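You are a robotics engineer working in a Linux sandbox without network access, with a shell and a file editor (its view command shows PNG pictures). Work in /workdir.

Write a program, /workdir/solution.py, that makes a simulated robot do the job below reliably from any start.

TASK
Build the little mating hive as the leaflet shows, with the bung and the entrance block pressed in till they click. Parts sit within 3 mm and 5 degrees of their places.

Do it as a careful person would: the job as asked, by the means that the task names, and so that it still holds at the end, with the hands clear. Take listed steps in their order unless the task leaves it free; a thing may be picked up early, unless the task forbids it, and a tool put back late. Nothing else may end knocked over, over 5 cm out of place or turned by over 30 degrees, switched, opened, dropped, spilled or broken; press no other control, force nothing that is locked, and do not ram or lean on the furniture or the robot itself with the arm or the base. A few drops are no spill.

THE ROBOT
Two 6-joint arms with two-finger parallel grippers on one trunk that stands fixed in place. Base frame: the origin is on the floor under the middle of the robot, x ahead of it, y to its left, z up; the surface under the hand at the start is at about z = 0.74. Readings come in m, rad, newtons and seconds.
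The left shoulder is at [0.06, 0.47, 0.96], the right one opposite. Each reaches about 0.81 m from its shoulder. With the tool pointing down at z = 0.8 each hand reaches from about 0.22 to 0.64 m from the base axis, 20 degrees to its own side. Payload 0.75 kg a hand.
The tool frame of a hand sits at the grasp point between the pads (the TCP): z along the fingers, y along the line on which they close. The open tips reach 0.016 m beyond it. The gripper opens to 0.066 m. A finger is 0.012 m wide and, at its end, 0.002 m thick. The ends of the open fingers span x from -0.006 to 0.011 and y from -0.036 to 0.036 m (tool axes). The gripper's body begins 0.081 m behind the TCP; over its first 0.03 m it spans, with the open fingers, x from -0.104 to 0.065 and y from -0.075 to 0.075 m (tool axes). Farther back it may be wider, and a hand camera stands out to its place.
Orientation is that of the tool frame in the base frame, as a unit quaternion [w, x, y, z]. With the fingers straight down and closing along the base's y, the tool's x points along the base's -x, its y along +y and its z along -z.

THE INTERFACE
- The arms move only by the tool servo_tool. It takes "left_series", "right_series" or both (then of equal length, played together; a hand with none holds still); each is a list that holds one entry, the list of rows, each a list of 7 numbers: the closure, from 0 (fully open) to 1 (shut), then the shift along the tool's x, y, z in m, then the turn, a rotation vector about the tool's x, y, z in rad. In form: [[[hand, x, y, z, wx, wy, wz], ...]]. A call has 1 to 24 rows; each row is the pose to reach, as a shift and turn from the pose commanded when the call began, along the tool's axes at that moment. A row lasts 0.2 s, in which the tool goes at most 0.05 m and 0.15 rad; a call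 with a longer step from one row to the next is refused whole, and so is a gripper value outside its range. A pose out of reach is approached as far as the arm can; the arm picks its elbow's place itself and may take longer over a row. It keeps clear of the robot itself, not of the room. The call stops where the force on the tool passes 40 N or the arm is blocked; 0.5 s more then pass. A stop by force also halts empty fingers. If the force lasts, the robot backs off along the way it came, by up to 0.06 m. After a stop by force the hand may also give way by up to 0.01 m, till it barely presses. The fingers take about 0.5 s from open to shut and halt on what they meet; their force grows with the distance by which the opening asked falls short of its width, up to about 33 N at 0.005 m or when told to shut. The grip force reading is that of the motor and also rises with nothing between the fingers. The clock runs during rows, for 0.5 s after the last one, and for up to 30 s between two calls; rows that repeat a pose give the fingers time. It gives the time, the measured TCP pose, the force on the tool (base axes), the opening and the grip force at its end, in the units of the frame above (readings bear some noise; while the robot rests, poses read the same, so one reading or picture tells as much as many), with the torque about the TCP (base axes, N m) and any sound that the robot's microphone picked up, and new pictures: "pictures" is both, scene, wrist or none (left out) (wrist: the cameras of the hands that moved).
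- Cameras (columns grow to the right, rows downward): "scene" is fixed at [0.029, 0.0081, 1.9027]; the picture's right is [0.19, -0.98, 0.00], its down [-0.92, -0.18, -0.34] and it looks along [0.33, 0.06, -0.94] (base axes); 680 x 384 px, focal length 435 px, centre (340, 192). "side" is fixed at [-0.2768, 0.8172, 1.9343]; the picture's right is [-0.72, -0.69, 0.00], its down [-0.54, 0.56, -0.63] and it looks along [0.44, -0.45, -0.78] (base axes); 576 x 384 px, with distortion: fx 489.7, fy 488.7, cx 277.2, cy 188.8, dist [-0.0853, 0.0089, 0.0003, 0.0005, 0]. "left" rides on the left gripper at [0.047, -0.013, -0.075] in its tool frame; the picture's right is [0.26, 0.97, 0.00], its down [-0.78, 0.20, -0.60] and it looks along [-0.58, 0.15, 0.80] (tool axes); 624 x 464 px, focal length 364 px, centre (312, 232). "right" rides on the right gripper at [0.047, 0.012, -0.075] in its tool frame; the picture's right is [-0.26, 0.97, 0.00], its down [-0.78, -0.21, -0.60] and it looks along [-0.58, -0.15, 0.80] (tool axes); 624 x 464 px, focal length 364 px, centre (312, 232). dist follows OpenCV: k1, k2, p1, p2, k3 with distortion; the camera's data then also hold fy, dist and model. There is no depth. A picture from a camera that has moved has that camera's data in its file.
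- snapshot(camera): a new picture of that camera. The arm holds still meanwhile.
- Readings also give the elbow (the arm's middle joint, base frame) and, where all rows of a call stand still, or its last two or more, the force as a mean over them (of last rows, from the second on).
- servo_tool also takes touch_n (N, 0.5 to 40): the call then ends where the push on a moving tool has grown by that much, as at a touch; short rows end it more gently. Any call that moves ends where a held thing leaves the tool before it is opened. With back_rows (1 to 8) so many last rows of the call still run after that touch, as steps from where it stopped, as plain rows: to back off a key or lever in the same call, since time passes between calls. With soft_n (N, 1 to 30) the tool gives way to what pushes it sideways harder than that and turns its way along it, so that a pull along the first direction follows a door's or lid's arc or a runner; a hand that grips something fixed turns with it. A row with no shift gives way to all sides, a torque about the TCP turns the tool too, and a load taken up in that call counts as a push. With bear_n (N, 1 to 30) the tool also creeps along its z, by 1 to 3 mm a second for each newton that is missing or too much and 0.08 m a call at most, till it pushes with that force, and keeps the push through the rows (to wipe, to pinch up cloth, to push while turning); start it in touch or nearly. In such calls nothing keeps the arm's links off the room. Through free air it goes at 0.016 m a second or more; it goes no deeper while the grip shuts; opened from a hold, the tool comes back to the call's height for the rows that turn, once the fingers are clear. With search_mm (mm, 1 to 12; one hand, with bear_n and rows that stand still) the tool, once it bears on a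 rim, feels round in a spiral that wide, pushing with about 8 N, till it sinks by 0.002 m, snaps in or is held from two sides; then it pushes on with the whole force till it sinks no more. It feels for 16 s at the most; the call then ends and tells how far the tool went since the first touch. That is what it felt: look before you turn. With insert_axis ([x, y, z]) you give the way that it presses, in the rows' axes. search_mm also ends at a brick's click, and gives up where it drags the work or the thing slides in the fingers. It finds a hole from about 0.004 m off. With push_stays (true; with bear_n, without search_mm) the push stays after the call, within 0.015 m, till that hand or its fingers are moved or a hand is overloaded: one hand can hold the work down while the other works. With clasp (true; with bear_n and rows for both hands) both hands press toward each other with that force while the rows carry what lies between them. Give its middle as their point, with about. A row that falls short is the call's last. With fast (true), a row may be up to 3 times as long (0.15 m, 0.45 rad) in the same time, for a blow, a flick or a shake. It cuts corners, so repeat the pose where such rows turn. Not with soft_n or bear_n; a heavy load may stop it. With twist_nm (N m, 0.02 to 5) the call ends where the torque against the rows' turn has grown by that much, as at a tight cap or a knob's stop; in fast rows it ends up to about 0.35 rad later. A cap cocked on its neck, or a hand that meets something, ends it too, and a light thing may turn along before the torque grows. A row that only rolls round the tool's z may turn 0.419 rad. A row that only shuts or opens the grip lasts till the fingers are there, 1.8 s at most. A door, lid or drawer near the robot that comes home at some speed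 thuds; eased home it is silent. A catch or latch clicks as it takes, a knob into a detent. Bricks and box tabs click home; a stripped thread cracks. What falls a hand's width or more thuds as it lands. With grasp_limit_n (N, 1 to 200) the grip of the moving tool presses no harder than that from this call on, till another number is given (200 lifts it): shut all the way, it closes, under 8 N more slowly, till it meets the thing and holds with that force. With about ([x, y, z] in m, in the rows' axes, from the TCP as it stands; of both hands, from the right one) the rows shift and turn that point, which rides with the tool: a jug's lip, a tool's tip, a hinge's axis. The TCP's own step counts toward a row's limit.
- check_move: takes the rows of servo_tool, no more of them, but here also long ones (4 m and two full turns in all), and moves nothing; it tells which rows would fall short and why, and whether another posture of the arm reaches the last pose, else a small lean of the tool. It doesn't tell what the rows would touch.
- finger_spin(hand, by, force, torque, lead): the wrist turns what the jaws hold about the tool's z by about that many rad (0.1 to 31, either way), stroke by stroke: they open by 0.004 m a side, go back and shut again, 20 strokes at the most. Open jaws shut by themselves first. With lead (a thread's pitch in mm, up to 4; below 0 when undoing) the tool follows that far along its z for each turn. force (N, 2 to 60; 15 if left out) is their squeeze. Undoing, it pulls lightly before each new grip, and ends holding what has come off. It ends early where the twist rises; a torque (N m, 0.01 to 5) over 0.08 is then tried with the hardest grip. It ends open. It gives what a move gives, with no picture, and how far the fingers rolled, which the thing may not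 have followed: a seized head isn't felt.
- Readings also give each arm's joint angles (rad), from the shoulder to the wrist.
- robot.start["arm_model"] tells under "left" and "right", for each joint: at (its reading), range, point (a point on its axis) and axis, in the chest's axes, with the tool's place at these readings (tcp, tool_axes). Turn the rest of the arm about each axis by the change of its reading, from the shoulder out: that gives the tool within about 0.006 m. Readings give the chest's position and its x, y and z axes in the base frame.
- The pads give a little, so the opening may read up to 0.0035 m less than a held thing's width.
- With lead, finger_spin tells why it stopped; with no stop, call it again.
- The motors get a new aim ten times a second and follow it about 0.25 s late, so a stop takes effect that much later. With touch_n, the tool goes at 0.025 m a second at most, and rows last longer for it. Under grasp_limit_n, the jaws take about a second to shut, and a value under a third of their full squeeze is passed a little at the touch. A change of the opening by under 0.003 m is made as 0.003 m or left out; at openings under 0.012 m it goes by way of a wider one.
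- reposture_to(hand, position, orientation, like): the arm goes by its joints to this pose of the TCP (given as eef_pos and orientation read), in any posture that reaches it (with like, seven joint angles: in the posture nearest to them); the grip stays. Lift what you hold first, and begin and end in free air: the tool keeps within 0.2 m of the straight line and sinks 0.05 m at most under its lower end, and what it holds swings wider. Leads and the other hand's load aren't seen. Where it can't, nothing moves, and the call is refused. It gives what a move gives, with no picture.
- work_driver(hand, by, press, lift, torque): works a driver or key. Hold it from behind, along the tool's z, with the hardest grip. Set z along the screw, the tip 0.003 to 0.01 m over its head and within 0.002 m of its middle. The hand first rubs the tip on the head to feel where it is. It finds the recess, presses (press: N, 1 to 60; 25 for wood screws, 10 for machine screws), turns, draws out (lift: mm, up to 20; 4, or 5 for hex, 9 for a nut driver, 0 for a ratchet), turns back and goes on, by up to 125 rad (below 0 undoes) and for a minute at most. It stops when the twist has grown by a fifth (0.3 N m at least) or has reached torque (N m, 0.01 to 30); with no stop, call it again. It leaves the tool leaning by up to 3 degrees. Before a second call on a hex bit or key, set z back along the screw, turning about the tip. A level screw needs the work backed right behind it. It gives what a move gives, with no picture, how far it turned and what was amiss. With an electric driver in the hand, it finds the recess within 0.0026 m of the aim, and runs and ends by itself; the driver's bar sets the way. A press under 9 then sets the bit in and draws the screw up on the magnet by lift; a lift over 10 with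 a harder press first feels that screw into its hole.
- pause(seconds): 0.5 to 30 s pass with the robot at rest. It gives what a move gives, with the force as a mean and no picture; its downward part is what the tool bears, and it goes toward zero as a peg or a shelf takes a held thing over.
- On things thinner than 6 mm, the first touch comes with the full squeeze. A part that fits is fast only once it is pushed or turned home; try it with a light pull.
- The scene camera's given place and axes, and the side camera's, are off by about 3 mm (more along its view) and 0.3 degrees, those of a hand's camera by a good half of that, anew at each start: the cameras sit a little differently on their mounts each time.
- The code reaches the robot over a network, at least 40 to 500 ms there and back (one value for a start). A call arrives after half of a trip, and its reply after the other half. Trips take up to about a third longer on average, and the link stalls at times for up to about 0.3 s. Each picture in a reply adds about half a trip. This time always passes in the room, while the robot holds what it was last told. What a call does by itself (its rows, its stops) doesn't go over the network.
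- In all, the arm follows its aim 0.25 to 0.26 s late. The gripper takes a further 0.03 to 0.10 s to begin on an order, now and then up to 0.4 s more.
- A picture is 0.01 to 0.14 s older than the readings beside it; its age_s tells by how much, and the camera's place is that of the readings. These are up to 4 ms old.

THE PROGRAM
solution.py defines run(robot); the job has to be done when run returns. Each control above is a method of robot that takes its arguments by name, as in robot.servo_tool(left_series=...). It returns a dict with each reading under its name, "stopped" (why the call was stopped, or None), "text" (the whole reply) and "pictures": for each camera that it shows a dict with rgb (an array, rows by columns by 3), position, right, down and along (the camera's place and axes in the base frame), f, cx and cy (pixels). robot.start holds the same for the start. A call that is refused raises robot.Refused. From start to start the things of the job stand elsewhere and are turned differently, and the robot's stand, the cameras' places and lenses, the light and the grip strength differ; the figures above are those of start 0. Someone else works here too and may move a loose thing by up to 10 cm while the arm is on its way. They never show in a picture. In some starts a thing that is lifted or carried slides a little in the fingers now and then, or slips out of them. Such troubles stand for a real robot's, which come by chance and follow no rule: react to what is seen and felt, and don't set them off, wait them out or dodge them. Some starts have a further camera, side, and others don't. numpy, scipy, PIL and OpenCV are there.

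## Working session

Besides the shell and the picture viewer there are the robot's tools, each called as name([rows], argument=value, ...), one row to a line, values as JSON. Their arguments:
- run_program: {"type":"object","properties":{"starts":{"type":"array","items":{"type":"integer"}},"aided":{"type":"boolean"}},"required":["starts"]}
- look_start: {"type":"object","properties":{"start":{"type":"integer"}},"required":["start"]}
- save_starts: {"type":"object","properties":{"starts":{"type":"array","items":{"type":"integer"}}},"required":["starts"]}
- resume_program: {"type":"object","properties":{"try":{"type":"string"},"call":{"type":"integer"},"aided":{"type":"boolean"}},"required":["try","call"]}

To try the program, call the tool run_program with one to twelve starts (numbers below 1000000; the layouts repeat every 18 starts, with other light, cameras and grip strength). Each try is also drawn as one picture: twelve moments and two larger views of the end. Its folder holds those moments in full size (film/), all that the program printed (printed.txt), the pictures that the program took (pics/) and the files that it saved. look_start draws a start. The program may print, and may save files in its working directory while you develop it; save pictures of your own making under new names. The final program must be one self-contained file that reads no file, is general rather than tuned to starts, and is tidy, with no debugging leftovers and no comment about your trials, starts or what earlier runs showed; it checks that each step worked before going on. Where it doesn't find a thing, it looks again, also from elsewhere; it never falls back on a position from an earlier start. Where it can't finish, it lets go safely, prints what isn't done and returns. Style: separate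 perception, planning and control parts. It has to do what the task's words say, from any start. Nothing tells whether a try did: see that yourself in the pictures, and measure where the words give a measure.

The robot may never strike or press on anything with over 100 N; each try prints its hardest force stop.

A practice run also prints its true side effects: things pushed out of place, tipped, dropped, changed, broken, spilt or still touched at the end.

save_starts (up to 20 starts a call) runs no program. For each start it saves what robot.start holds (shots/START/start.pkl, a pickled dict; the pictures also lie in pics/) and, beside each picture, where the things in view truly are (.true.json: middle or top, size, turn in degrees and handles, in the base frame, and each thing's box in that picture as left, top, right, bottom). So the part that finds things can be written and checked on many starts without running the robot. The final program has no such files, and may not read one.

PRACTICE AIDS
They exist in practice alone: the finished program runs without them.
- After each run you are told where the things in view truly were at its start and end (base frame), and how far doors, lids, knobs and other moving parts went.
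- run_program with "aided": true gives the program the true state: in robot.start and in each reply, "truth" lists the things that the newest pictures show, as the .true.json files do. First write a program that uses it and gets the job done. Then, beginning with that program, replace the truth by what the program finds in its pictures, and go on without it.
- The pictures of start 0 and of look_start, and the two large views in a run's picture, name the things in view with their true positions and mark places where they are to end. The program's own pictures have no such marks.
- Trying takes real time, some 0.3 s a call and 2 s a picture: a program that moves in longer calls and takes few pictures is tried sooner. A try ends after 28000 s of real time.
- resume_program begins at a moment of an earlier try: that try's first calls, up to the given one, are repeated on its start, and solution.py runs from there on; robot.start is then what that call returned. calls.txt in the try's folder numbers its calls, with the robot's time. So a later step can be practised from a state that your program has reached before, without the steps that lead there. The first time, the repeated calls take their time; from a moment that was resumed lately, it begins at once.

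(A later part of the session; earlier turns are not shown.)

```bash
cd /workdir; cat dev/src/40_planning.py dev/src/45_plans.py
```

```text
# ============================================================ planning

class Trouble(Exception):
    """A step didn't go as planned; it may be tried again."""


PARKED = np.array([-0.9, -0.6, 2.2, 0.0, 1.5, 0.0])
READY = np.array([0.1, -0.75, 2.1, 0.0, 1.6, 0.0])


def box_distance(points, boxes):
    """The distance from each point to the nearest box, below zero inside one."""
    beyond = np.abs(points[..., None, :] - boxes.mean(2)) - np.diff(boxes)[..., 0] / 2
    outside = np.sqrt((np.maximum(beyond, 0) ** 2).sum(-1))
    return (outside + np.minimum(beyond.max(-1), 0)).min(-1)


def arm_boxes(hand, q, opening):
    """An arm as obstacles: each is the way from the base into a frame, and boxes in that frame."""
    frames = hand.kin.frames(q)
    link = np.array([[(-0.045, 0.045), (-0.05, 0.05), (-0.03, 0.33)]])
    return [(inverse(frames[1]), link + [[(0, 0.05), (0, 0), (0, 0)]]),
            (inverse(frames[3]), link), (inverse(frames[6]), gripper_boxes(opening))]


class Room:
    """What one arm has to keep clear of."""

    FAR = 0.05

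    def __init__(self, world, hand, skip=(), opening=None, held=None, other_arm=True):
        self.kin = hand.kin
        riders = world.riders(hand)
        if held is None:
            held = [(thing, world.relative(thing, hand)) for thing in riders]
        self.points = np.concatenate([skin(gripper_boxes(hand.opening if opening is None else opening))]
                                     + [apply(at, thing.shape.skin) for thing, at in held])
        self.obstacles = [(np.eye(4), ROBOT_BOXES)] + [(np.eye(4), box[None]) for box in world.keep_out]
        for thing in world.known():
            if thing not in riders and thing not in skip:
                self.add(thing, world.pose(thing))
        if other_arm:
            other = world.other(hand)
            self.add_arm(other, world.joints(other), other.opening)

    def add(self, thing, at):
        self.obstacles.append((inverse(at), thing.shape.bulk))

    def add_arm(self, hand, q, opening):
        self.obstacles += arm_boxes(hand, q, opening)

    def clearance(self, q):
        """The gap to the nearest obstacle for each posture, FAR at the most."""
        frames = self.kin.frames(np.atleast_2d(q))
        forearm = apply(frames[3], [(0, 0, z) for z in np.linspace(0, 0.3, 7)])
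        points = np.concatenate([apply(frames[6], self.points), forearm], 1)
        girth = np.r_[np.zeros(len(self.points)), np.full(7, 0.05)]
        gaps = np.minimum(points[..., 2] - TABLE - girth, self.FAR)
        cloud = np.array(list(itertools.product(*zip(points.min((0, 1)), points.max((0, 1))))))
        for back, boxes in self.obstacles:
            low, high, corners = boxes[..., 0].min(0), boxes[..., 1].max(0), apply(back, cloud)
            if (corners.min(0) > high + 2 * self.FAR).any() or (corners.max(0) < low - 2 * self.FAR).any():
                continue
            local = apply(back, points)
            reach = (self.FAR + girth)[:, None]
            i, j = np.nonzero(((local > low - reach) & (local < high + reach)).all(-1))
            gaps[i, j] = np.minimum(gaps[i, j], box_distance(local[i, j], boxes) - girth[j])
        return gaps.min(1)

    def tool_clearance(self, tools):
        """The gap for each tool pose; none at all where the arm doesn't reach."""
        q = self.kin.inverse(tools)
        gaps, reached = np.full(q.shape[:-1], -1.0), ~np.isnan(q[..., 0])
        if reached.any():
            gaps[reached] = self.clearance(q[reached])
        return gaps

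    def route(self, start, goal, random):
        """A clear way between two postures, as a list of postures."""
        ends = self.clearance([start, goal])
        raised = [np.clip(q + np.array([0, -1, 0.4, 0, 0.6, 0]) * back, self.kin.LOW, self.kin.HIGH)
                  for q in (start, goal) for back in (0.2, 0.45, 0.8)]
        lifted = [self.kin.inverse(shift(z=z) @ self.kin.forward(q))
                  for q in (start, goal) for z in (0.04, 0.1)]
        nodes = [start, goal] + raised + [q for q in lifted if not np.isnan(q[0])]
        for margin in (0.03, 0.02, 0.012):
            way = self._search(np.array(nodes), ends, margin)
            if way:
                return way
            share = random.uniform(-0.1, 1.1, (12, 6))
            nodes += list(np.clip(raised[1] + share * (raised[4] - raised[1]) + random.normal(0, 0.25, (12, 6)),
                                  self.kin.LOW + 0.2, self.kin.HIGH - 0.05))
        raise Trouble('no clear way for the arm')

    def _search(self, nodes, ends, margin):
        """A* over straight joint moves. Close to its ends a way may be as tight as they are."""
        nodes = nodes[np.r_[True, True, self.clearance(nodes[2:]) > min(margin, ends.min())]]
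        lengths = np.linalg.norm((nodes[:, None] - nodes) * JOINT_REACH, axis=2) + 0.03
        queue, done = [(0.0, 0.0, [0])], set()
        while queue:
            _, cost, way = heapq.heappop(queue)
            last = way[-1]
            if last in done:
                continue
            if len(way) > 1:
                q = np.linspace(nodes[way[-2]], nodes[last], int(lengths[way[-2], last] / 0.02) + 3)
                away = np.linalg.norm((q[:, None] - nodes[:2]) * JOINT_REACH, axis=2)
                needed = np.minimum(margin, (ends - 0.003 + 0.15 * away).min(1))
                if any((self.clearance(q[k::3]) < needed[k::3]).any() for k in range(3)):
                    continue
            if last == 1:
                return list(nodes[way[1:]])
            done.add(last)
            for k in set(range(len(nodes))) - done:
                total = cost + lengths[last, k]
                heapq.heappush(queue, (total + lengths[k, 1], total, way + [k]))
        return None


JOINT_REACH = np.array([0.5, 0.5, 0.4, 0.25, 0.25, 0.12])


def strain(q):
    """How awkward a posture is: a stretched elbow, a straight wrist, a joint near its end."""
    cost = (6 * np.maximum(1.25 - q[..., 2], 0) ** 2 + 40 * np.maximum(0.8 - q[..., 2], 0) ** 2
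            + 30 * np.maximum(0.45 - q[..., 4], 0) ** 2 + 30 * np.maximum(q[..., 4] - 1.9, 0) ** 2
            + 30 * np.maximum(q[..., 2] - 2.7, 0) ** 2 + 30 * np.maximum(np.abs(q[..., 5]) - 2.6, 0) ** 2
            + np.maximum(np.abs(q[..., 3]) - 1.3, 0) ** 2)
    return np.where(np.isnan(cost), np.inf, cost)


# Where the fingers grip and where they end, in the tool frame.
PAD, TIP = mm(3, 0, 12), mm(3, 0, 16)


def tightness(gap, least, ample):
    """The cost of a narrow gap."""
    return np.where(gap < least, np.inf, np.maximum(ample - gap, 0) / (ample - least))


class Grips:
    """The ways to hold a kind of part: tool poses in its frame, and what each one costs.

    pads: (x, y, z, cost) of the point between the fingertips, in millimetres.
    headings: turns of the closing line from the part's y; leans: turns about that line.
    """

    def __init__(self, kind, width, pads, headings, leans, best_lean=0):
        self.width, self.tools, self.costs = width / 1000, [], []
        self.opening = self.width + (0.03 if kind == 'floor' else 0.014)
        body = skin(gripper_boxes(self.opening)[np.r_[3:6, 9:17]])
        for (*pad, cost), heading, lean, flip in itertools.product(pads, headings, leans, (0, np.pi)):
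            tool = (mm(*pad) @ turn(2, np.radians(heading)) @ turn(1, np.radians(lean))
                    @ turn(2, flip) @ DOWN @ inverse(PAD))
            if box_distance(apply(tool, body), SHAPES[kind].bulk).min() > 0.003:
                self.tools.append(tool)
                self.costs.append(cost + 0.25 * ((lean - best_lean) / 30) ** 2)
        self.tools, self.costs = np.array(self.tools), np.array(self.costs)

    def nearest(self, tool):
        """The number of the grip that is most like a tool pose."""
        return np.linalg.norm(((self.tools - tool) @ PAD)[:, :3] * [0.03, 0.03, 0.03, 1], axis=(1, 2)).argmin()

    def pair_costs(self):
        """What it costs to have two grips at once, by the gap between the hands."""
        boxes, pads = gripper_boxes(self.opening), self.tools @ PAD
        points, gaps = skin(boxes[np.r_[1:6, 12:17]], 0.03), np.zeros((len(pads), len(pads)))
        for tool, pad, row in zip(self.tools, pads, gaps):
            apart = (np.linalg.norm((pads - pad)[:, :3, 3], axis=1) > 0.02) & (pads[:, :3, 2] @ pad[:3, 2] < 0.7)
            apart &= ((pads - pad)[:, :3, 3] * (pads - pad)[:, :3, 2]).sum(1) < 0
            row[apart] = box_distance(apply(inverse(tool) @ self.tools[apart], points), boxes).min(1, initial=1)
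        return tightness(np.minimum(gaps, gaps.T), 0.007, 0.016)


BAR_PADS = [(0, y, -9 if abs(y) > 30 else -7, abs(y) / 30) for y in (-43, -22, -12, 0, 12, 22, 43)]
GRIPS = {kind: Grips(kind, *rest) for kind, *rest in [
    ('floor', 26, [(107 * i, 60 * j, 122, 0) for i, j in CORNERS], (0, 90), range(-40, 41, 10)),
    ('back wall', 17, [(4, -4, 77, 0)], (0,), range(-30, 31, 10)),
    ('front wall', 17, [(4, 4, 77, 0)], (0,), range(-30, 31, 10)),
    ('end wall', 9, [(0, 0, 80, 0)], (0,), range(-24, 25, 8)),
    ('block', 48, [(0, -9, 9, 0)], (90,), range(-40, 41, 8)),
    ('feeder', 6, [(0, 0, 84, 0)], (0,), range(-16, 17, 8)),
    ('excluder', 12, BAR_PADS, (90,), range(-55, 56, 11)),
    ('frame', 16, BAR_PADS, (90,), range(-55, 56, 11)),
    ('crown', 17, [(0, 0, 15, 0)], (0,), range(-30, 31, 10)),
    ('bung', 31.5, [(0, 0, 13.5, 0)], range(0, 180, 30), range(-20, 21, 10)),
    ('roof', 22, [(x, 0, 37, abs(x) / 25) for x in range(-45, 46, 15)], (0,), range(-40, 41, 10)),
]}

# The heights over its place at which a part can catch on a rim, and how many of its turns look alike.
GATES = {'back wall': [0.124], 'front wall': [0.124], 'end wall': [0.124], 'block': [0.0],
         'feeder': [0.124, 0.1, 0.0], 'excluder': [0.099, 0.016], 'frame': [0.092, 0.016],
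         'crown': [0.024], 'bung': [0.0073], 'roof': [0.018]}
ALIKE = {'end wall': 2, 'feeder': 2, 'excluder': 2, 'frame': 2, 'roof': 2, 'bung': 12}


def list_braces():
    """Tool poses, in the floor's frame, that set the shut fingertips against the back wall."""
    height, heading, lean, roll = (a.ravel() for a in np.meshgrid(
        [50, 65, 80], np.radians(range(-40, 41, 10)), np.radians(range(40, 81, 10)), np.arange(4) * np.pi / 2))
    tools = mm(0, 65.3, height) @ turn(2, heading) @ turn(0, -lean) @ turn(2, roll) @ DOWN @ inverse(TIP)
    points = apply(tools, skin(gripper_boxes(0)[np.r_[2:6, 8:17]], 0.012))
    hive = np.r_[SHAPES['floor'].bulk, [[(-0.1, 0.1), (-0.0643, 0.0643), (0, 0.116)]]]
    gaps = np.array([min(box_distance(some, hive).min(), some[:, 2].min() - 0.01) for some in points])
    costs = 0.3 * tightness(gaps, 0.0, 0.004) + (height - 50) / 100
    return tools[np.isfinite(costs)], costs[np.isfinite(costs)]


BRACES, BRACE_COSTS = list_braces()


def places_of(thing):
    """The poses on the floor in which a part is in its place."""
    count = ALIKE.get(thing.kind, 1)
    return PLACES[thing.name] @ turn(2, 2 * np.pi * np.arange(count) / count)


def misfit(thing, at):
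    """How far a pose on the floor is from a part's place, as a share of what is accepted."""
    middle = shift(*thing.shape.bounds.mean(1))
    offsets = [to_vector(inverse(place @ middle) @ at @ middle) for place in places_of(thing)]
    return min(max(np.linalg.norm(off[:3]) / 0.0026, np.linalg.norm(off[3:]) / 0.07) for off in offsets)


def effort(kin, tools, rise=0.0):
    """The worse of the strains at a tool pose and some way above it."""
    cost = strain(kin.inverse(tools))
    return np.maximum(cost, strain(kin.inverse(shift(z=rise) @ tools))) if rise else cost


def crowding_gaps(name, tools):
    """For tool poses in a part's frame, the gap at its place to the parts that go in before it."""
    step, gaps = list(PLACES).index(name), []
    for _, kind, place in [(None, 'floor', np.eye(4))] + LEAFLET[:step]:
        loose = kind == 'feeder'
        boxes = gripper_boxes(GRIPS[KINDS[name]].width + (0.008 if loose else 0.002))
        points = np.r_[skin(boxes, 0.015), skin(boxes[np.r_[0:3, 6:9]], 0.004)]
        points = apply(inverse(place) @ PLACES[name] @ tools, points)
        gaps.append(box_distance(points, SHAPES[kind].bulk).min(-1) - 0.003 * loose)
    return np.min(gaps, axis=0)


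@functools.cache
def crowding_costs(name):
    """What each grip on a part costs at its place."""
    grips = GRIPS[KINDS[name]]
    return grips.costs + 0.5 * tightness(crowding_gaps(name, grips.tools), 0.0005, 0.004)


def is_cramped(world, thing):
    """Whether a part sits so askew in the fingers that they would meet the hive before it is home."""
    return crowding_gaps(thing.name, world.relative(thing.parent, thing)) < -0.002


def fitting_costs(kin, thing, floors):
    """For each pose of the floor and each grip, what it costs to fit a part."""
    tools = places_of(thing)[:, None] @ GRIPS[thing.kind].tools
    cost = effort(kin, floors[..., None, None, :, :] @ tools, GATES[thing.kind][0] + 0.02)
    return cost.min(-2) + crowding_costs(thing.name)


def picking_costs(world, hand, thing, station=None):
    """For each grip, what it costs to lift a part from where it is, and the tool's pose in its frame.

    Where the arm falls short, the tool may be tipped; the part then swings into line as it is lifted.
    """
    grips, at = GRIPS[thing.kind], world.pose(thing)
    tilts = np.radians([0, -6, 6, -12, 12, -17, 17, -22, 22])
    depth = thing.shape.bounds[2, 1] - (grips.tools[0] @ PAD)[2, 3]
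    raised = grips.width / 2 * np.abs(np.sin(tilts)) * (thing.parent is not world['rack'])
    tools = (shift(z=raised) @ grips.tools[:, None] @ PAD
             @ turn(0, tilts) @ shift(y=-depth / 2 * np.sin(tilts)) @ inverse(PAD))
    cost = effort(hand.kin, at @ tools, 0.03) + (tilts / np.radians(12)) ** 2 + 0.4 * (tilts != 0)
    tools = tools[np.arange(len(tools)), cost.argmin(1)]
    gaps = hand_room(world, hand, thing, station).tool_clearance(at @ tools)
    return cost.min(1) + 0.3 * tightness(gaps, 0.0005, 0.005), tools


def hand_room(world, hand, thing, station=None):
    """The room for an open hand that takes a thing or lets it go, with the hive at its station if given."""
    skip = [thing] + [world['floor']] * (station is not None)
    room = Room(world, hand, skip, GRIPS[thing.kind].opening, held=[], other_arm=False)
    if station is not None:
        room.obstacles.append((inverse(station), SHAPES['floor'].bounds[None]))
    return room


def cheapest(costs, limit=60):
    """The indices of the lowest finite costs, in their order."""
    order = np.argsort(costs, axis=None)[:limit]
    return [np.unravel_index(k, costs.shape) for k in order if np.isfinite(costs.flat[k])]


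def meeting_costs(world, thing, offers):
    """What passing a part on costs for each of the right hand's grips, of the left's, and each pose."""
    left, right = (world.hands[name] for name in HANDS)
    grips = GRIPS[thing.kind]
    x, y, yaw = np.meshgrid([0.3, 0.36, 0.42], [-0.12, -0.04, 0.04], np.radians(np.arange(0, 360, 15)))
    poses = (shift(x, y, 0.92 - thing.shape.bounds[2, 0]) @ turn(2, yaw)).reshape(-1, 4, 4)
    taking = (effort(left.kin, poses @ grips.tools[:, None], 0.04)
              + fitting_costs(left.kin, thing, world.pose(world['floor']))[:, None])
    giving = effort(right.kin, poses @ grips.tools[offers, None], 0.04)
    return giving[:, None] + grips.pair_costs[offers, :, None] + taking, poses


def footprint(boxes, step=0.024):
    """Points spread over the ground that some boxes cover."""
    flat = np.array(boxes)
    flat[:, 2] = 0
    return np.unique(skin(flat, step), axis=0)


class GapMap:
    """The distance over the table to the nearest of some boxes, given as (pose, boxes)."""

    CELL, ORIGIN, SIZE = 0.004, np.array([0.0, -0.6]), (250, 370)

    def __init__(self, obstacles):
        free = np.ones(self.SIZE, 'u1')
        for at, boxes in obstacles:
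            for xs, ys, _ in boxes:
                corners = apply(at, np.c_[xs[[0, 0, 1, 1]], ys[[0, 1, 1, 0]], np.zeros(4)])
                cv2.fillConvexPoly(free, self.cells(corners)[:, ::-1].copy(), 0)
        self.gaps = self.CELL * (cv2.distanceTransform(free, cv2.DIST_L2, 5)
                                 - cv2.distanceTransform(1 - free, cv2.DIST_L2, 5))

    def cells(self, points):
        return np.round((points[..., :2] - self.ORIGIN) / self.CELL).astype('i4')

    def gap(self, poses, points):
        """The least distance of some points, for each pose of their frame."""
        cells = np.clip(self.cells(apply(poses, points)), 0, np.subtract(self.SIZE, 1))
        return self.gaps[cells[..., 0], cells[..., 1]].min(-1)


class Floorplan:
    """The floor's cheapest way over the table to a station where the left arm can fit every part."""

    XS, YS = np.arange(0.32, 0.68, 0.02), np.arange(-0.06, 0.38, 0.02)
    YAWS = np.radians(np.arange(-180, 180, 15))
    MOVABLE = {'crown': 0.9, 'feeder': 0.3, 'block': 0.3, 'bung': 0.3}
    BASE = SHAPES['floor'].bulk[:2]
    PORCH = np.array([[(-0.07, 0.07), (-0.205, 0.17), (0, 0)]])

    def __init__(self, world):
        self.world = world
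        self.poses = on_table(*np.meshgrid(self.XS, self.YS, self.YAWS, indexing='ij'))
        away = np.linalg.norm(self.poses[..., :2, 3] - world.hands['left'].kin.shoulder[:2], axis=-1)
        near = (away > 0.39) & (away < 0.55)
        self.work = np.full(near.shape, np.inf)
        self.work[near] = np.concatenate([self.work_cost(some) for some in np.array_split(self.poses[near], 24)])

    def movable(self):
        return [self.world[name] for name in self.MOVABLE if self.world[name] in self.world.lying()]

    def work_cost(self, floors):
        world = self.world
        names = ('back wall', 'left wall', 'right wall', 'front wall', 'block', 'feeder')
        cost = sum(fitting_costs(world.hands['left'].kin, world[name], floors).min(-1) for name in names)
        bracing = effort(world.hands['right'].kin, floors[..., None, :, :] @ BRACES) + BRACE_COSTS
        return np.minimum(cost + bracing.min(-1), 50)

    def crowding(self, floors):
        """What passing through a pose costs, and what staying there does."""
        world = self.world
        base, porch = footprint(self.BASE, 0.03), footprint(self.PORCH, 0.036)
        fixed = [(world.pose(thing), thing.shape.bulk) for thing in world.lying()
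                 if thing.name not in ('floor', *self.MOVABLE)]
        fixed = GapMap(fixed + [(np.eye(4), np.array([ROBOT_BOXES[0]] + world.keep_out))])
        gap = fixed.gap(floors, base)
        outside = np.maximum(world.front_edge + 0.005 - apply(floors, base)[..., 0].min(-1), 0)
        passing = 0.15 * (np.maximum(0.027 - gap, 0) / 0.015) ** 3 + (outside / 0.04) ** 2
        gap = np.minimum(gap, fixed.gap(floors, porch) + 0.005)
        staying = 0.3 * (np.maximum(0.032 - gap, 0) / 0.015) ** 3 + (outside / 0.025) ** 2
        for thing in self.movable():
            in_way = GapMap([(world.pose(thing), thing.shape.bulk)]).gap(floors, base) < 0.018
            passing = passing + self.MOVABLE[thing.name] / 6 * in_way
            staying = staying + self.MOVABLE[thing.name] * in_way
        return passing, staying

    def plan(self):
        """The poses from here to the station, and how much going there gains over staying."""
        here = self.world.pose(self.world['floor'])
        passing, staying = self.crowding(self.poses)
        value = self.work + staying
        moves = [m for m in itertools.product((-1, 0, 1), repeat=3) if any(m)]
        choice = np.full(value.shape, -1)
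        for _ in range(30):
            ahead = np.pad(np.pad(value + passing, [(1, 1), (1, 1), (0, 0)], constant_values=np.inf),
                           [(0, 0), (0, 0), (1, 1)], 'wrap')
            for number, move in enumerate(moves):
                cost = np.roll(ahead, np.negative(move), (0, 1, 2))[1:-1, 1:-1, 1:-1]
                cost = cost + 0.03 * np.linalg.norm(np.multiply(move, [1, 1, 2]))
                choice[cost < value] = number
                value = np.minimum(value, cost)
        cell = np.array([np.abs(self.XS - here[0, 3]).argmin(), np.abs(self.YS - here[1, 3]).argmin(),
                         np.abs(wrap(self.YAWS - yaw_of(here))).argmin()])
        way = []
        while choice[tuple(cell)] >= 0:
            cell = (cell + moves[choice[tuple(cell)]]) % value.shape
            way.append(self.poses[tuple(cell)])
        way = np.array(way or [self.poses[tuple(cell)]])
        return way, float(self.work_cost(here) + self.crowding(here)[1] - value[tuple(cell)])

    @classmethod
    def swept(cls, way, thing):
        """The ground that a thing has to leave to the floor, and to the hand that fits the block."""
        tall = thing.shape.bounds[2, 1] > 0.05
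        return GapMap([(at, cls.BASE) for at in way] + [(way[-1], cls.PORCH)] * int(tall))


def plan_stroke(world, way):
    """The grip on a post that draws the floor farthest along its way, and the poses it goes through."""
    floor, hand, grips = world['floor'], world.hands['left'], GRIPS['floor']
    here = world.pose(floor)
    turned = np.abs(np.cumsum(wrap(np.diff(yaw_of(np.r_[here[None], way])))))
    poses = np.r_[here[None], way[:max(np.searchsorted(np.maximum.accumulate(turned), 1.15), 1)]]
    tools = poses @ grips.tools[:, None]
    cost = np.maximum.accumulate(effort(hand.kin, tools, 0.04), axis=1)[:, 1:]
    pull = (poses[1:, :2, 3] - here[:2, 3]) @ (tools[:, 0, :2, 3] - here[:2, 3]).T
    cost = cost + grips.costs[:, None] - 0.5 * np.arange(len(poses) - 1) - 30 * pull.T
    room = hand_room(world, hand, floor)
    for k, last in cheapest(cost):
        if room.tool_clearance(tools[k, :last + 2]).min() > 0.012:
            return grips.tools[k], poses[1:last + 2]
    raise Trouble('no post of the floor can be reached')


def free_places(world, thing, alike=1):
    """The poses on the table where there is room for a part, and what setting it there costs."""
    x, y, yaw = np.meshgrid(np.arange(0.22, 0.62, 0.02), np.arange(-0.3, 0.72, 0.02),
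                            np.radians(np.arange(0, 360 / alike, 30)))
    poses = on_table(x, y, yaw).reshape(-1, 4, 4) @ shift(z=-thing.shape.bounds[2, 0])
    points = footprint(thing.shape.bulk, 0.04)
    gap = GapMap([(world.pose(other), other.shape.bulk)
                  for other in world.lying() if other is not thing]).gap(poses, points)
    cost = 0.4 * tightness(gap, 0.018, 0.05) + np.linalg.norm(poses[:, :2, 3] - world.pose(thing)[:2, 3], axis=1)
    xs, ys, _ = apply(poses, points).T
    keep = np.isfinite(cost) & (xs.min(0) > world.front_edge + 0.015) & (ys.max(0) < world.left_edge - 0.02)
    return poses[keep], cost[keep]


def plan_setting_down(world, thing):
    """The nearest free place on the table for a part that is in a hand."""
    hand, (poses, cost) = thing.parent, free_places(world, thing)
    tools, room = poses @ world.relative(hand, thing), Room(world, hand)
    for k, in cheapest(cost + effort(hand.kin, tools, 0.035), 300):
        if room.tool_clearance(shift(z=0.02) @ tools[k]) > 0.012:
            return poses[k]
    raise Trouble(f'no free place for the {thing.name}')


def plan_parking(world, thing, way):
    """Plans to set a part down off the floor's way, where the left hand can take it as it needs to.

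    If the left hand can't reach the part now, the right sets it where it can.
    Returns the hand, the grip's number, the tool's pose in the part's frame, and the part's new pose.
    """
    grips, left = GRIPS[thing.kind], world.hands['left']
    hand, (picking, tools) = left, picking_costs(world, left, thing)
    if picking.min() > 3:
        other = picking_costs(world, world.other(left), thing)
        if other[0].min() < picking.min():
            hand, (picking, tools) = world.other(left), other
    poses, cost = free_places(world, thing, ALIKE.get(thing.kind, 1))
    unfit = np.inf if hand is left else 4
    gap = Floorplan.swept(way, thing).gap(poses, footprint(thing.shape.bulk, 0.04))
    cost += np.minimum(0.5 * tightness(gap, 0.025, 0.05), unfit)
    poses, cost = poses[np.isfinite(cost)], cost[np.isfinite(cost)]
    fitting = fitting_costs(left.kin, thing, way[-1])
    later = effort(left.kin, poses[:, None] @ grips.tools, 0.03)
    downs = effort(hand.kin, poses[:, None] @ grips.tools, 0.03) + grips.costs + picking
    spare = unfit + 3 * later.min(1)
    later += fitting - fitting.min()
    now, then = hand_room(world, hand, thing), hand_room(world, left, thing, way[-1])
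    order = np.argsort(cost + downs.min(1) + np.minimum(later.min(1), spare))
    for some in np.array_split(order, len(order) // 150 + 1):
        down, up = downs[some].argmin(1), later[some].argmin(1)
        raised = shift(z=0.015) @ poses[some]
        total = later[some, up] + tightness(then.tool_clearance(raised @ grips.tools[up]), 0.01, 0.016)
        total = np.minimum(np.where(total < 2, total, np.inf), spare[some]) + cost[some] + downs[some, down]
        total += tightness(now.tool_clearance(raised @ grips.tools[down]), 0.01, 0.016)
        for k, in cheapest(total, 1):
            return hand, down[k], tools[down[k]], poses[some[k]]
    raise Trouble(f'no free place for the {thing.name}')


def is_in_way(world, thing, way, margin):
    return Floorplan.swept(way, thing).gap(world.pose(thing), footprint(thing.shape.bulk)) < margin


def is_awkward(world, thing, station):
    """Whether a part is where the left hand can't well take it as its place asks."""
    left = world.hands['left']
    fitting = fitting_costs(left.kin, thing, station)
    picking = picking_costs(world, left, thing, station if thing.parent is None else None)[0]
    return not (picking + fitting).min() < fitting.min() + 3


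def plan_retreat(room, tool):
    """The way out for a hand: back along its fingers, or more upward if something is behind it."""
    def merit(share):
        gaps = room.tool_clearance(shift(*np.outer(way(share), [0.2, 0.4, 0.7, 1])) @ tool)
        return np.minimum(gaps[gaps > -1], 0.015).min(initial=0.015) - 0.004 * share

    def way(share):
        return 0.05 * (share * np.array([0, 0, 1]) - (1 - share) * tool[:3, 2])

    return way(max((0, 0.5, 1), key=merit))


def plan_view(hand, room, points, distance, height, beside, avoid, opening, face=None):
    """A posture from which a hand's camera has some points in view, past its own fingers.

    distance and height (the angle over the table) are those wished for; `beside` is a
    posture to keep near, `avoid` are postures that have been tried, and `face` is the
    normal of a board that should not be seen edge on.
    """
    far, rise, around, roll, nod = (a.ravel() for a in np.meshgrid(
        distance * np.array([1, 1.25, 1.55]), np.radians([28, 38, 50, 62, 76]),
        np.radians(np.arange(0, 360, 15)), np.radians(np.arange(0, 360, 30)), [-0.12, -0.3]))
    cameras = (shift(*points.mean(0)) @ turn(2, around) @ turn(1, np.pi / 2 - rise) @ shift(z=far)
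               @ turn(0, np.pi) @ turn(2, roll) @ turn(0, nod))
    tools = cameras @ inverse(hand.camera)
    q = hand.kin.inverse(tools)
    seen = hand.sees(apply(inverse(tools), points).reshape(-1, 3), opening).reshape(len(q), -1)
    cost = (strain(q) + 2 * (far / distance - 1) + 2 * (rise - height) ** 2 + 0.1 * q[:, 3] ** 2 - nod
            + 3 * (1 - seen.mean(1)) + 1.5 * np.linalg.norm((q - beside) * JOINT_REACH, axis=1))
    if face is not None:
        cost += 6 * np.maximum(0.55 - np.abs((cameras[:, :3, 3] - points.mean(0)) @ face) / far, 0)
    for tried in avoid:
        cost += 3 * (np.linalg.norm(cameras[:, :3, 3] - (hand.kin.forward(tried) @ hand.camera)[:3, 3],
                                    axis=1) < 0.1)
    order = [k for k, in cheapest(np.nan_to_num(cost, nan=np.inf, posinf=np.inf), 1500)]
    for some in np.array_split(order, 75):
        clear = some[room.clearance(q[some]) > 0.032] if len(some) else []
        if len(clear):
            return q[clear[0]]
    raise Trouble(f'the {hand.name} camera finds no place to look from')
```

```bash
cd /workdir; cat dev/src/50_control.py dev/src/64_fitting.py
```

```text
# ============================================================ control

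class Stopped(Trouble):
    """The robot ended a move early."""


class Arm:
    """Drives one arm along joint paths and makes up for the play in its joints.

    A joint comes to rest short of its aim by `bias + play * direction`; both
    are learnt from the readings after each free move.
    """

    PLAY = np.array([0.002, 0.02, 0.009, 0.004, 0.004, 0.004])
    STIFFNESS = np.array([155, 260, 230, 80, 80, 20])

    def __init__(self, rig, hand):
        self.rig, self.world, self.hand, self.kin = rig, rig.world, hand, hand.kin
        self.closure = 0.0
        self.start_afresh()
        upright = self.kin.inverse(pose(DOWN[:3, :3], self.kin.forward(hand.q)[:3, 3]))
        if np.abs(upright - hand.q).max() < 0.1:
            self.aim = upright

    def start_afresh(self):
        """Takes the arm to be aimed at where it is, as it is after a stop."""
        self.aim, self.side = self.hand.q.copy(), np.zeros(6)
        self.lag = np.c_[np.zeros(6), self.PLAY]
        self.lag_doubt = np.array([np.diag([0.008, 0.25 * play]) ** 2 for play in self.PLAY])

    @property
    def q(self):
        return self.world.joints(self.hand)

    @property
    def pose(self):
        return self.world.pose(self.hand)

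    def solve(self, poses):
        q = self.kin.inverse(poses)
        if np.isnan(q).any():
            raise Trouble(f'out of the {self.hand.name} arm\'s reach')
        return q

    def aims(self, postures, step):
        """The joint aims, one for each row, that take the arm through true postures."""
        corners = np.vstack([self.q, postures])
        tools = self.kin.forward(corners)
        moves = [difference(b, a) for a, b in zip(tools[:-1], tools[1:])]
        rows = np.maximum([max(np.linalg.norm(m[:3]) / step, np.linalg.norm(m[3:]) / 0.12) for m in moves],
                          np.abs(np.diff(corners, axis=0) * [0.5, 0.5, 0.4, 0.4, 0.25, 0.2]).max(1) / step)
        marks = np.r_[0, np.cumsum(rows)]
        times = np.linspace(0, marks[-1], int(marks[-1]) + 2)
        path = np.stack([np.interp(times, marks, joint) for joint in corners.T], 1)
        aims, turned = [], path[0]
        for q in path[1:]:
            moving = np.abs(q - turned) > 0.0006
            self.side = np.where(moving, np.sign(q - turned), self.side)
            turned = np.where(moving, q, turned)
            aims.append(q - self.world.correction(self.hand) + self.lag[:, 0] + self.lag[:, 1] * self.side)
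        return aims

    def learn(self, before):
        """Updates bias and play from where the joints have come to rest."""
        moved = self.hand.q - before
        for j, (lag, doubt) in enumerate(zip(self.lag, self.lag_doubt)):
            doubt[0, 0] += 0.0008 ** 2 + 0.006 ** 2 * min(np.abs(moved).max(), 1)
            sense = np.array([1, self.side[j]])
            gain = doubt @ sense / (sense @ doubt @ sense + 0.0015 ** 2)
            lag += gain * (self.aim[j] - self.hand.q[j] - sense @ lag)
            doubt -= np.outer(gain, sense @ doubt)
            lag[1] = np.clip(lag[1], 0.3 * self.PLAY[j], 1.8 * self.PLAY[j])

    def follow(self, postures, step=0.03, free=True, rest=0):
        before = self.hand.q
        aims = self.aims(postures, step)
        self.rig.play({self: aims + aims[-1:] * rest})
        if free:
            self.learn(before)

    def straight(self, goal, step=0.015, free=True):
        self.follow(self.solve(line(self.pose, goal)), step, free)

    def travel(self, goal):
        """Goes to a posture by a clear way."""
        self.follow(Room(self.world, self.hand).route(self.q, goal, self.world.random), rest=2)

    def withdraw(self, posture):
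        """Goes to a posture of rest, unless it is there."""
        if np.abs(self.q - posture).max() > 0.2:
            self.travel(posture)

    def error(self, goal, point=np.eye(4)):
        """How far a frame that rides with the tool is from where the tool's goal puts it."""
        return difference(goal @ point, self.pose @ point)

    def settle(self, goal, within=0.001, point=np.eye(4), tries=5):
        """Corrects the pose till the readings agree with the goal."""
        for _ in range(tries):
            error = self.error(goal, point)
            if max(np.linalg.norm(error * [1, 1, 0.5, 0, 0, 0]), 0.08 * np.linalg.norm(error[3:])) < within:
                return
            self.follow(self.solve(goal[None]), 0.01)

    def lift(self, way, least=0.0, step=0.015):
        """Moves straight by a vector, or as far along it as the arm goes with ease."""
        q = self.kin.inverse(line(self.pose, shift(*way) @ self.pose, 0.005))
        count = np.argmin(np.r_[strain(q) < max(strain(self.q), 1) + 1.5, False])
        if count < len(q) * least / np.linalg.norm(way):
            raise Trouble(f'the {self.hand.name} hand cannot draw back')
        if count:
            self.follow(q[:count], step)

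    def pushing(self, goal, force, point):
        """The aim that has a point on the tool push with a force while the tool is held at its goal."""
        q = self.solve(goal)
        give = force @ self.kin.jacobian(q, (goal @ point)[:3, 3])[:3] / self.STIFFNESS
        bias, play = self.lag.T
        return q - self.world.correction(self.hand) + bias + give + 0.5 * np.clip(give, -play, play)

    def prepare(self, opening):
        """Sets the fingers' opening for the next move."""
        self.closure = float(np.clip(1 - opening / FULL_OPENING, 0, 1))

    def grip(self, opening, **options):
        self.prepare(opening)
        self.rig.play({self: [self.aim] * 2}, **options)


class Rig:
    """The robot: sends rows, keeps the world's readings up to date, takes pictures."""

    def __init__(self, robot, world):
        self.robot, self.world, self.heard = robot, world, ''
        self.read(robot.start)
        self.arms = {name: Arm(self, hand) for name, hand in world.hands.items()}
        for name in HANDS:
            self.picture(name, robot.start['pictures'].get(name))

    def read(self, reply):
        """Joint angles are read coarsely, so the finer reading of the TCP refines them."""
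        weights = np.repeat([1 / 0.0001, 1 / 0.0006], 3)
        for name, hand in self.world.hands.items():
            q = np.delete(reply[name + '_joint angles'], 2)
            axes = Rotation.from_quat(np.roll(reply[name + '_orientation'], -1)).as_matrix()
            gap = difference(pose(axes, reply[name + '_eef_pos']), hand.kin.forward(q))
            system = np.r_[hand.kin.jacobian(q) * weights[:, None], np.eye(6) / 0.0005]
            hand.q = q + np.linalg.lstsq(system, np.r_[gap * weights, np.zeros(6)], rcond=None)[0]
            hand.opening, hand.force = reply[name + '_width'], reply[name + '_ft_force']
        self.heard += str(reply.get('heard', ''))

    def play(self, aims, **options):
        """Sends joint aims for one or both arms as rows of tool poses."""
        length = max(map(len, aims.values()))
        joints = np.stack([[arm.aim] + rows + rows[-1:] * (length - len(rows)) for arm, rows in aims.items()], 1)
        path = []
        for a, b in zip(joints[:-1], joints[1:]):
            moves = np.array([difference(arm.kin.forward(v), arm.kin.forward(u)) for arm, u, v in zip(aims, a, b)])
            parts = (np.linalg.norm(moves.reshape(-1, 2, 3), axis=2) / [0.045, 0.13]).max()
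            path += list(np.linspace(a, b, int(parts) + 2)[1:])
        for rows in np.array_split(path, len(path) // 23 + 1):
            series = {}
            for k, arm in enumerate(aims):
                steps = inverse(arm.kin.forward(arm.aim)) @ arm.kin.forward(rows[:, k])
                series[arm.hand.name + '_series'] = [[[arm.closure] + to_vector(s).tolist() for s in steps]]
            try:
                reply = self.robot.servo_tool(**series, **options)
            except self.robot.Refused as refusal:
                raise Trouble(f'the robot has refused a move: {refusal}') from refusal
            self.read(reply)
            halted = False
            for k, arm in enumerate(aims):
                arm.aim = rows[-1, k]
                if reply['stopped'] or f'{arm.hand.name} hand out of reach' in reply['text']:
                    arm.start_afresh()
                    halted = True
            if halted:
                raise Stopped(reply['stopped'] or 'a move has fallen short')

    def relax(self, arms):
        """Takes the push off some arms: aims them at where they are."""
        for arm in arms:
            arm.side = np.zeros(6)
        self.play({arm: [arm.hand.q + arm.lag[:, 0]] for arm in arms})

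    def picture(self, camera, data=None):
        if data is None:
            data = self.robot.snapshot(camera=camera)['pictures'][camera]
        hand = self.world.hands.get(camera)
        picture = Picture(data, hand)
        if hand:
            if hand.camera is None:
                hand.camera, hand.lens = inverse(hand.kin.forward(hand.q)) @ picture.given, Lens(data)
            self.world.age(hand)
        return picture


class Fitting:
    """Lowers the part that the left hand holds into its place, while the right hand's camera watches."""

    SIDEWAYS = np.array([0, 0, 0, 0.7, -0.7, 0, 1.3, -1.3]) / 1000

    def __init__(self, job, thing):
        self.world, self.rig, self.lookout, self.handling = job.world, job.rig, job.lookout, job.handling
        self.arm, self.helper, self.floor = job.left, job.right, job.floor
        self.thing, self.gates = thing, GATES[thing.kind]
        places = places_of(thing)
        tools = self.world.pose(self.floor) @ places @ self.world.relative(self.arm.hand, thing)
        self.seat = places[effort(self.arm.kin, tools, self.gates[0] + 0.02).argmin()]
        self.foot, self.aside = shift(z=thing.shape.bounds[2, 0]), np.eye(4)

    @property
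    def place(self):
        """Where on the floor the part is to go."""
        return self.seat

    def tool(self, rise=0.0, out=0.0):
        """The tool's pose that has the part this far above its place, and in front of it."""
        return (self.world.pose(self.floor) @ shift(0, -out, rise) @ self.place @ self.aside
                @ self.world.relative(self.arm.hand, self.thing))

    def offset(self):
        """The part's foot against its place: shifts and turns in the part's axes."""
        return to_vector(inverse(self.place @ self.foot) @ self.world.relative(self.thing, self.floor) @ self.foot)

    def drops(self):
        """How much lower than in its middle the part's foot is at its +x end and at its +y side."""
        return self.offset()[[4, 3]] * [1, -1] * self.thing.shape.bounds[:2, 1]

    def height(self):
        """How far the highest corner of the part's foot is above its place."""
        return self.offset()[2] + np.abs(self.drops()).sum()

    def hover(self):
        """The tool's pose from which the fitting begins."""
        return self.tool(self.gates[0] + 0.03)

    def approach(self, tool):
        """Posts the right hand's camera, then brings the left hand to a pose over the hive."""
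        floor, room = self.world.pose(self.floor), Room(self.world, self.helper.hand)
        for rise in (0, self.gates[0] + 0.03):
            room.add_arm(self.arm.hand, self.arm.solve(shift(z=rise - self.gates[0] - 0.03) @ tool), FULL_OPENING)
            room.add(self.thing, floor @ shift(z=rise) @ self.place)
        outline = self.thing.shape.corners * [1.15, 1.15, 0] + np.tile([[0, 0, -0.02], [0, 0, 0.025]], (4, 1))
        points = apply(floor @ shift(z=self.gates[0]) @ self.place @ self.foot, outline)
        face = (floor @ self.place)[:3, 1] if self.thing.kind.endswith('wall') else None
        self.lookout.view(self.helper, points, 0.24, 0.7, room, self.thing.watched_from, face)
        self.thing.watched_from.append(self.helper.q)
        self.arm.travel(self.arm.solve(tool))

    def look(self, cameras=HANDS):
        pictures = [self.rig.picture(name) for name in cameras]
        before = self.world.pose(self.floor)
        if not self.lookout.confirm(self.floor, pictures):
            raise Trouble('the hive is not seen')
        if np.linalg.norm((self.world.pose(self.floor) - before)[:3, 3]) > 0.03:
            raise Trouble('the hive has moved')
        self.handling.check_held(self.thing, pictures)

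    def touched(self):
        """Allows for what a touch may have done to the part in the fingers and to the hive."""
        self.handling.loosen(self.thing, 0.7)
        self.world.doubt(self.floor, NUDGED)

    def bring_over(self):
        self.approach(self.hover())
        self.handling.loosen(self.thing, 0.5)
        self.look()

    def line_up(self, rise):
        """Brings the part to a height over its place; if it is seen to stay higher, lifts it and comes again."""
        for _ in range(3):
            self.arm.straight(self.tool(rise), 0.008)
            self.look()
            if self.height() < rise + 0.008:
                return
            self.arm.lift([0, 0, 0.015], step=0.008)
        raise Trouble(f'the {self.thing.name} catches on something')

    def offer(self, gate, depth):
        """Lines the part up over a rim and lowers it gently."""
        arm = self.arm
        self.line_up(gate + 0.008)
        point = self.world.relative(self.thing, arm.hand) @ self.foot
        for rise in (0.006, 0.0045, 0.003):
            arm.settle(self.tool(gate + rise), 0.0004, point, 2)
        self.lower(gate - depth)

    def lower(self, rise):
        self.arm.straight(self.tool(rise), 0.003, free=False)
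        self.touched()
        self.look()

    def is_past(self, gate, misses):
        """Whether the part is seen to be past a rim and to go on down, or to be home if the rim is a low one."""
        if gate > 0.03:
            if self.height() > gate - 0.002 or np.linalg.norm(self.offset()[3:5]) > 0.027:
                return False
            self.lower(gate - 0.02)
            return self.height() < gate - 0.012
        accepted = 1.6 if gate else min(0.45 + 0.07 * misses, 0.85)
        return self.height() < 0.0035 and misfit(self.thing, self.world.relative(self.thing, self.floor)) < accepted

    def pass_gate(self, gate):
        """Offers the part to a rim. If it keeps missing, aims toward its lower end and swings the other aside."""
        half, downhill, self.aside = self.thing.shape.bounds[:2, 1], np.zeros(2), np.eye(4)
        for misses, sideways in enumerate(self.SIDEWAYS):
            if misses > 1 and gate:
                low = np.sign(self.drops()) * (np.abs(self.drops()) > 0.001)
                downhill = 0.6 * downhill + 0.0007 * low
                across = np.eye(2)[half.argmin()] * sideways / (2 if low.any() else 1)
                self.aside = shift(*downhill + across) @ turn(2, np.linalg.det([across, low]) / half.max())
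            self.offer(gate, 0.008 if gate > 0.03 else gate + 0.003)
            if self.is_past(gate, misses):
                return
        raise Trouble(f'the {self.thing.name} does not go in')

    def turn_back(self):
        """Has the grooves hold a wall that has swung in the fingers, while the hand turns back about the pads."""
        world, hand, thing = self.world, self.arm.hand, self.thing
        self.arm.straight(self.tool(0.07), 0.008, free=False)
        held = world.relative(thing, hand)
        swings = np.array([to_vector(held @ tool)[3:] for tool in GRIPS[thing.kind].tools])
        swing = swings[(crowding_costs(thing.name) + np.linalg.norm(swings, axis=1) ** 2).argmin(), 1]
        held = PAD @ turn(1, -swing) @ inverse(PAD) @ held
        world.put(thing, hand, held, GRIPPED, inverse(held) @ PAD)
        self.arm.straight(self.tool(0.06), 0.004, free=False)

    def insert(self):
        for gate in self.gates:
            self.pass_gate(gate)
        if self.gates[-1] > 0.03:
            if is_cramped(self.world, self.thing):
                self.turn_back()
            self.arm.straight(self.tool(-0.004), 0.008, free=False)
            if self.offset()[2] > 0.004:
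                raise Trouble(f'the {self.thing.name} sticks on its way down')

    def release(self):
        """Lets go, and sees where the part and its loose neighbours have come to rest."""
        world, loose = self.world, self.world['feeder']
        self.handling.let_go(self.arm, self.thing, self.floor, self.place, SEATED, 0.007)
        world.doubt(self.floor, 3 * NUDGED)
        if loose.parent is self.floor and self.thing.kind in ('feeder', 'excluder'):
            world.doubt(loose, 3 * NUDGED)
        if not self.lookout.confirm(self.thing, [self.rig.picture(name) for name in HANDS]):
            self.lookout.locate(self.thing, self.arm)

    def fit(self):
        self.bring_over()
        self.insert()
        self.release()


class PressFitting(Fitting):
    """A push fit: the part is started in its hole and then pressed till it clicks.

    WAY is the push's direction on the floor; FACE is where shut fingertips can push on the part.
    """

    WAY = FACE = None

    def backing(self, force):
        """The aims of the arms that take up the push."""
        return {}

    def hears_click(self):
        return 'snap' in self.rig.heard or 'click' in self.rig.heard

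    def press(self, goal, point):
        """Has a point on the tool push ever harder, with the tool kept straight."""
        arm, axes, trim = self.arm, self.world.pose(self.floor)[:3, :3], np.zeros(6)
        with contextlib.suppress(Stopped):
            for force in range(3, 34, 3):
                if self.hears_click() or force > 15 and np.linalg.norm(arm.hand.force) > 37:
                    break
                trimmed = goal @ point @ from_vector(trim) @ inverse(point)
                push = axes @ (force * np.array(self.WAY) - [0, 0, 3])
                self.rig.play({arm: [arm.pushing(trimmed, push, point)] * 3, **self.backing(force)})
                trim[3:] += 0.8 * arm.error(goal)[3:] @ (goal @ point)[:3, :3]
        with contextlib.suppress(Stopped):
            self.rig.relax([arm, *self.backing(0)])
        self.thing.clicked = self.hears_click()
        self.world.doubt(self.floor, 2 * NUDGED)

    def insert(self):
        middle = shift(*self.thing.shape.bounds.mean(1))
        for _ in range(2):
            self.start_in()
            self.press(self.tool(), self.world.relative(self.thing, self.arm.hand) @ middle)
            if self.thing.clicked:
                return
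            self.handling.loosen(self.thing, 2)
            self.look()

    def push_home(self):
        """Presses with the shut fingertips on a part that sticks in its hole."""
        world, arm, thing = self.world, self.arm, self.thing
        grip = GRIPS[thing.kind].tools[fitting_costs(arm.kin, thing, world.pose(self.floor)).argmin()]
        tools = places_of(thing) @ self.FACE @ pose(grip[:3, :3]) @ inverse(TIP)
        chosen = tools[effort(arm.kin, world.pose(self.floor) @ tools, 0.03).argmin()]

        def tool(out):
            ahead = (world.relative(thing, self.floor) - PLACES[thing.name])[:3, 3]
            return world.pose(self.floor) @ shift(*ahead - out * np.round(self.WAY)) @ chosen

        arm.prepare(0)
        self.approach(tool(0.03))
        if not self.lookout.confirm(thing, [self.rig.picture('left')]):
            raise Trouble(f'the {thing.name} is not seen')
        arm.straight(tool(0.008), 0.008)
        arm.settle(tool(0.004), 0.001, TIP, 2)
        arm.straight(tool(0), 0.004, free=False)
        self.press(tool(0), TIP)
        arm.straight(tool(0.02), 0.008, free=False)
        world.put(thing, self.floor, self.place if thing.clicked else world.relative(thing, self.floor), 2 * SEATED)

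    def stand_down(self):
        """Lets go of the part if it is in its hole, where it must not be lifted."""
        thing = self.thing
        if thing.parent is self.arm.hand and (thing.clicked or self.has_entered()):
            at = self.place if thing.clicked else self.world.relative(thing, self.floor)
            self.handling.let_go(self.arm, thing, self.floor, at, SEATED, 0.007)
            self.world.doubt(self.floor, 4 * NUDGED)

    def fit(self):
        self.rig.heard = ''
        try:
            if self.thing.parent is self.arm.hand:
                self.bring_over()
                self.insert()
            else:
                self.push_home()
        finally:
            self.stand_down()
        self.lookout.locate(self.floor, self.arm)


class BungFitting(PressFitting):
    WAY, FACE = (0, 0, -1), mm(z=22)

    def look(self, cameras=HANDS):
        self.world.doubt(self.world['crown'], 0.5 * NUDGED)
        super().look(cameras)

    @property
    def place(self):
        return self.world.relative(self.world['crown'], self.floor) @ inverse(PLACES['crown']) @ self.seat

    def has_entered(self):
        x, y, z = self.offset()[:3]
        return np.hypot(x, y) < 0.005 and z + max(np.hypot(x, y) - 0.001, 0) < self.gates[0] - 0.0005

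    def start_in(self):
        for _ in range(5):
            if self.has_entered():
                return
            self.offer(self.gates[0], self.gates[0] + 0.003)
        if np.linalg.norm(self.offset()[:2]) > 0.002:
            raise Trouble('the bung does not go in')


class BlockFitting(PressFitting):
    """Slides the block into the entrance, while the right hand's fingertips back the hive."""

    WAY, FACE = (0, 1, -0.1), mm(0, -19.5, 9)
    STAND_OFF = mm(0, 20, 35)
    brace = None

    @property
    def place(self):
        return shift(x=self.world.relative(self.world['front wall'], self.floor)[0, 3]) @ self.seat

    def set_brace(self):
        world, arm = self.world, self.helper
        floor, room = world.pose(self.floor), Room(world, arm.hand, self.lookout.group(self.floor), 0, other_arm=False)
        gaps = np.min([room.tool_clearance(floor @ off @ BRACES) for off in (np.eye(4), mm(y=10), self.STAND_OFF)], 0)
        costs = effort(arm.kin, floor @ BRACES) + BRACE_COSTS + 2 * tightness(gaps, 0.003, 0.025)
        if not np.isfinite(costs.min()):
            raise Trouble('the right hand cannot back the hive')

        def brace(out):
            return world.pose(self.floor) @ mm(y=out) @ BRACES[costs.argmin()]

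        arm.prepare(0)
        arm.travel(arm.solve(floor @ self.STAND_OFF @ BRACES[costs.argmin()]))
        if not self.lookout.confirm(self.floor, [self.rig.picture('right')]):
            raise Trouble('the hive is not seen')
        self.brace = BRACES[costs.argmin()]
        arm.straight(brace(10), 0.01)
        arm.settle(brace(6), 0.001, TIP, 2)
        arm.straight(brace(0), 0.004, free=False)

    def backing(self, force):
        floor = self.world.pose(self.floor)
        return {self.helper: [self.helper.pushing(floor @ self.brace, -min(0.75 * force, 18) * floor[:3, 1], TIP)] * 3}

    def look(self, cameras=('left',)):
        super().look(cameras)

    def hover(self):
        return self.tool(0.025, 0.035)

    def approach(self, tool):
        self.lookout.clear_for(self.arm)
        self.arm.travel(self.arm.solve(tool))
        self.set_brace()

    def has_entered(self):
        x, y, z = self.offset()[:3]
        return -0.0075 < y < 0.005 and abs(x) < 0.004 and abs(z) < 0.006

    def slide_in(self, sideways):
        """Sets the block down on the sill and slides it along that into the entrance."""
        arm = self.arm
        self.draw_out()
        self.aside = shift(sideways)
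        arm.straight(self.tool(0.006, 0.015), 0.008)
        self.look()
        for rise, out in ((0.004, 0.012), (0.003, 0.0105)):
            arm.settle(self.tool(rise, out), 0.0004, self.world.relative(self.thing, arm.hand), 2)
        for rise, out in ((-0.003, 0.0095), (-0.002, -0.001)):
            arm.straight(self.tool(rise, out), 0.003, free=False)
        self.touched()
        self.look()

    def start_in(self):
        for sideways in self.SIDEWAYS[1:]:
            if not self.has_entered():
                self.slide_in(sideways)
        if not self.has_entered():
            raise Trouble('the block does not go in')
        self.aside = shift(*self.offset()[:3] * [1, 0, 1])

    def draw_out(self):
        if np.linalg.norm(self.offset()[:3]) < 0.012:
            self.arm.straight(self.tool(0.001, 0.014), 0.004, free=False)

    def stand_down(self):
        if self.brace is not None:
            self.helper.lift(self.world.pose(self.floor)[:3, :3] @ self.STAND_OFF[:3, 3], step=0.01)
        super().stand_down()
        if self.thing.parent is self.arm.hand:
            self.draw_out()
```

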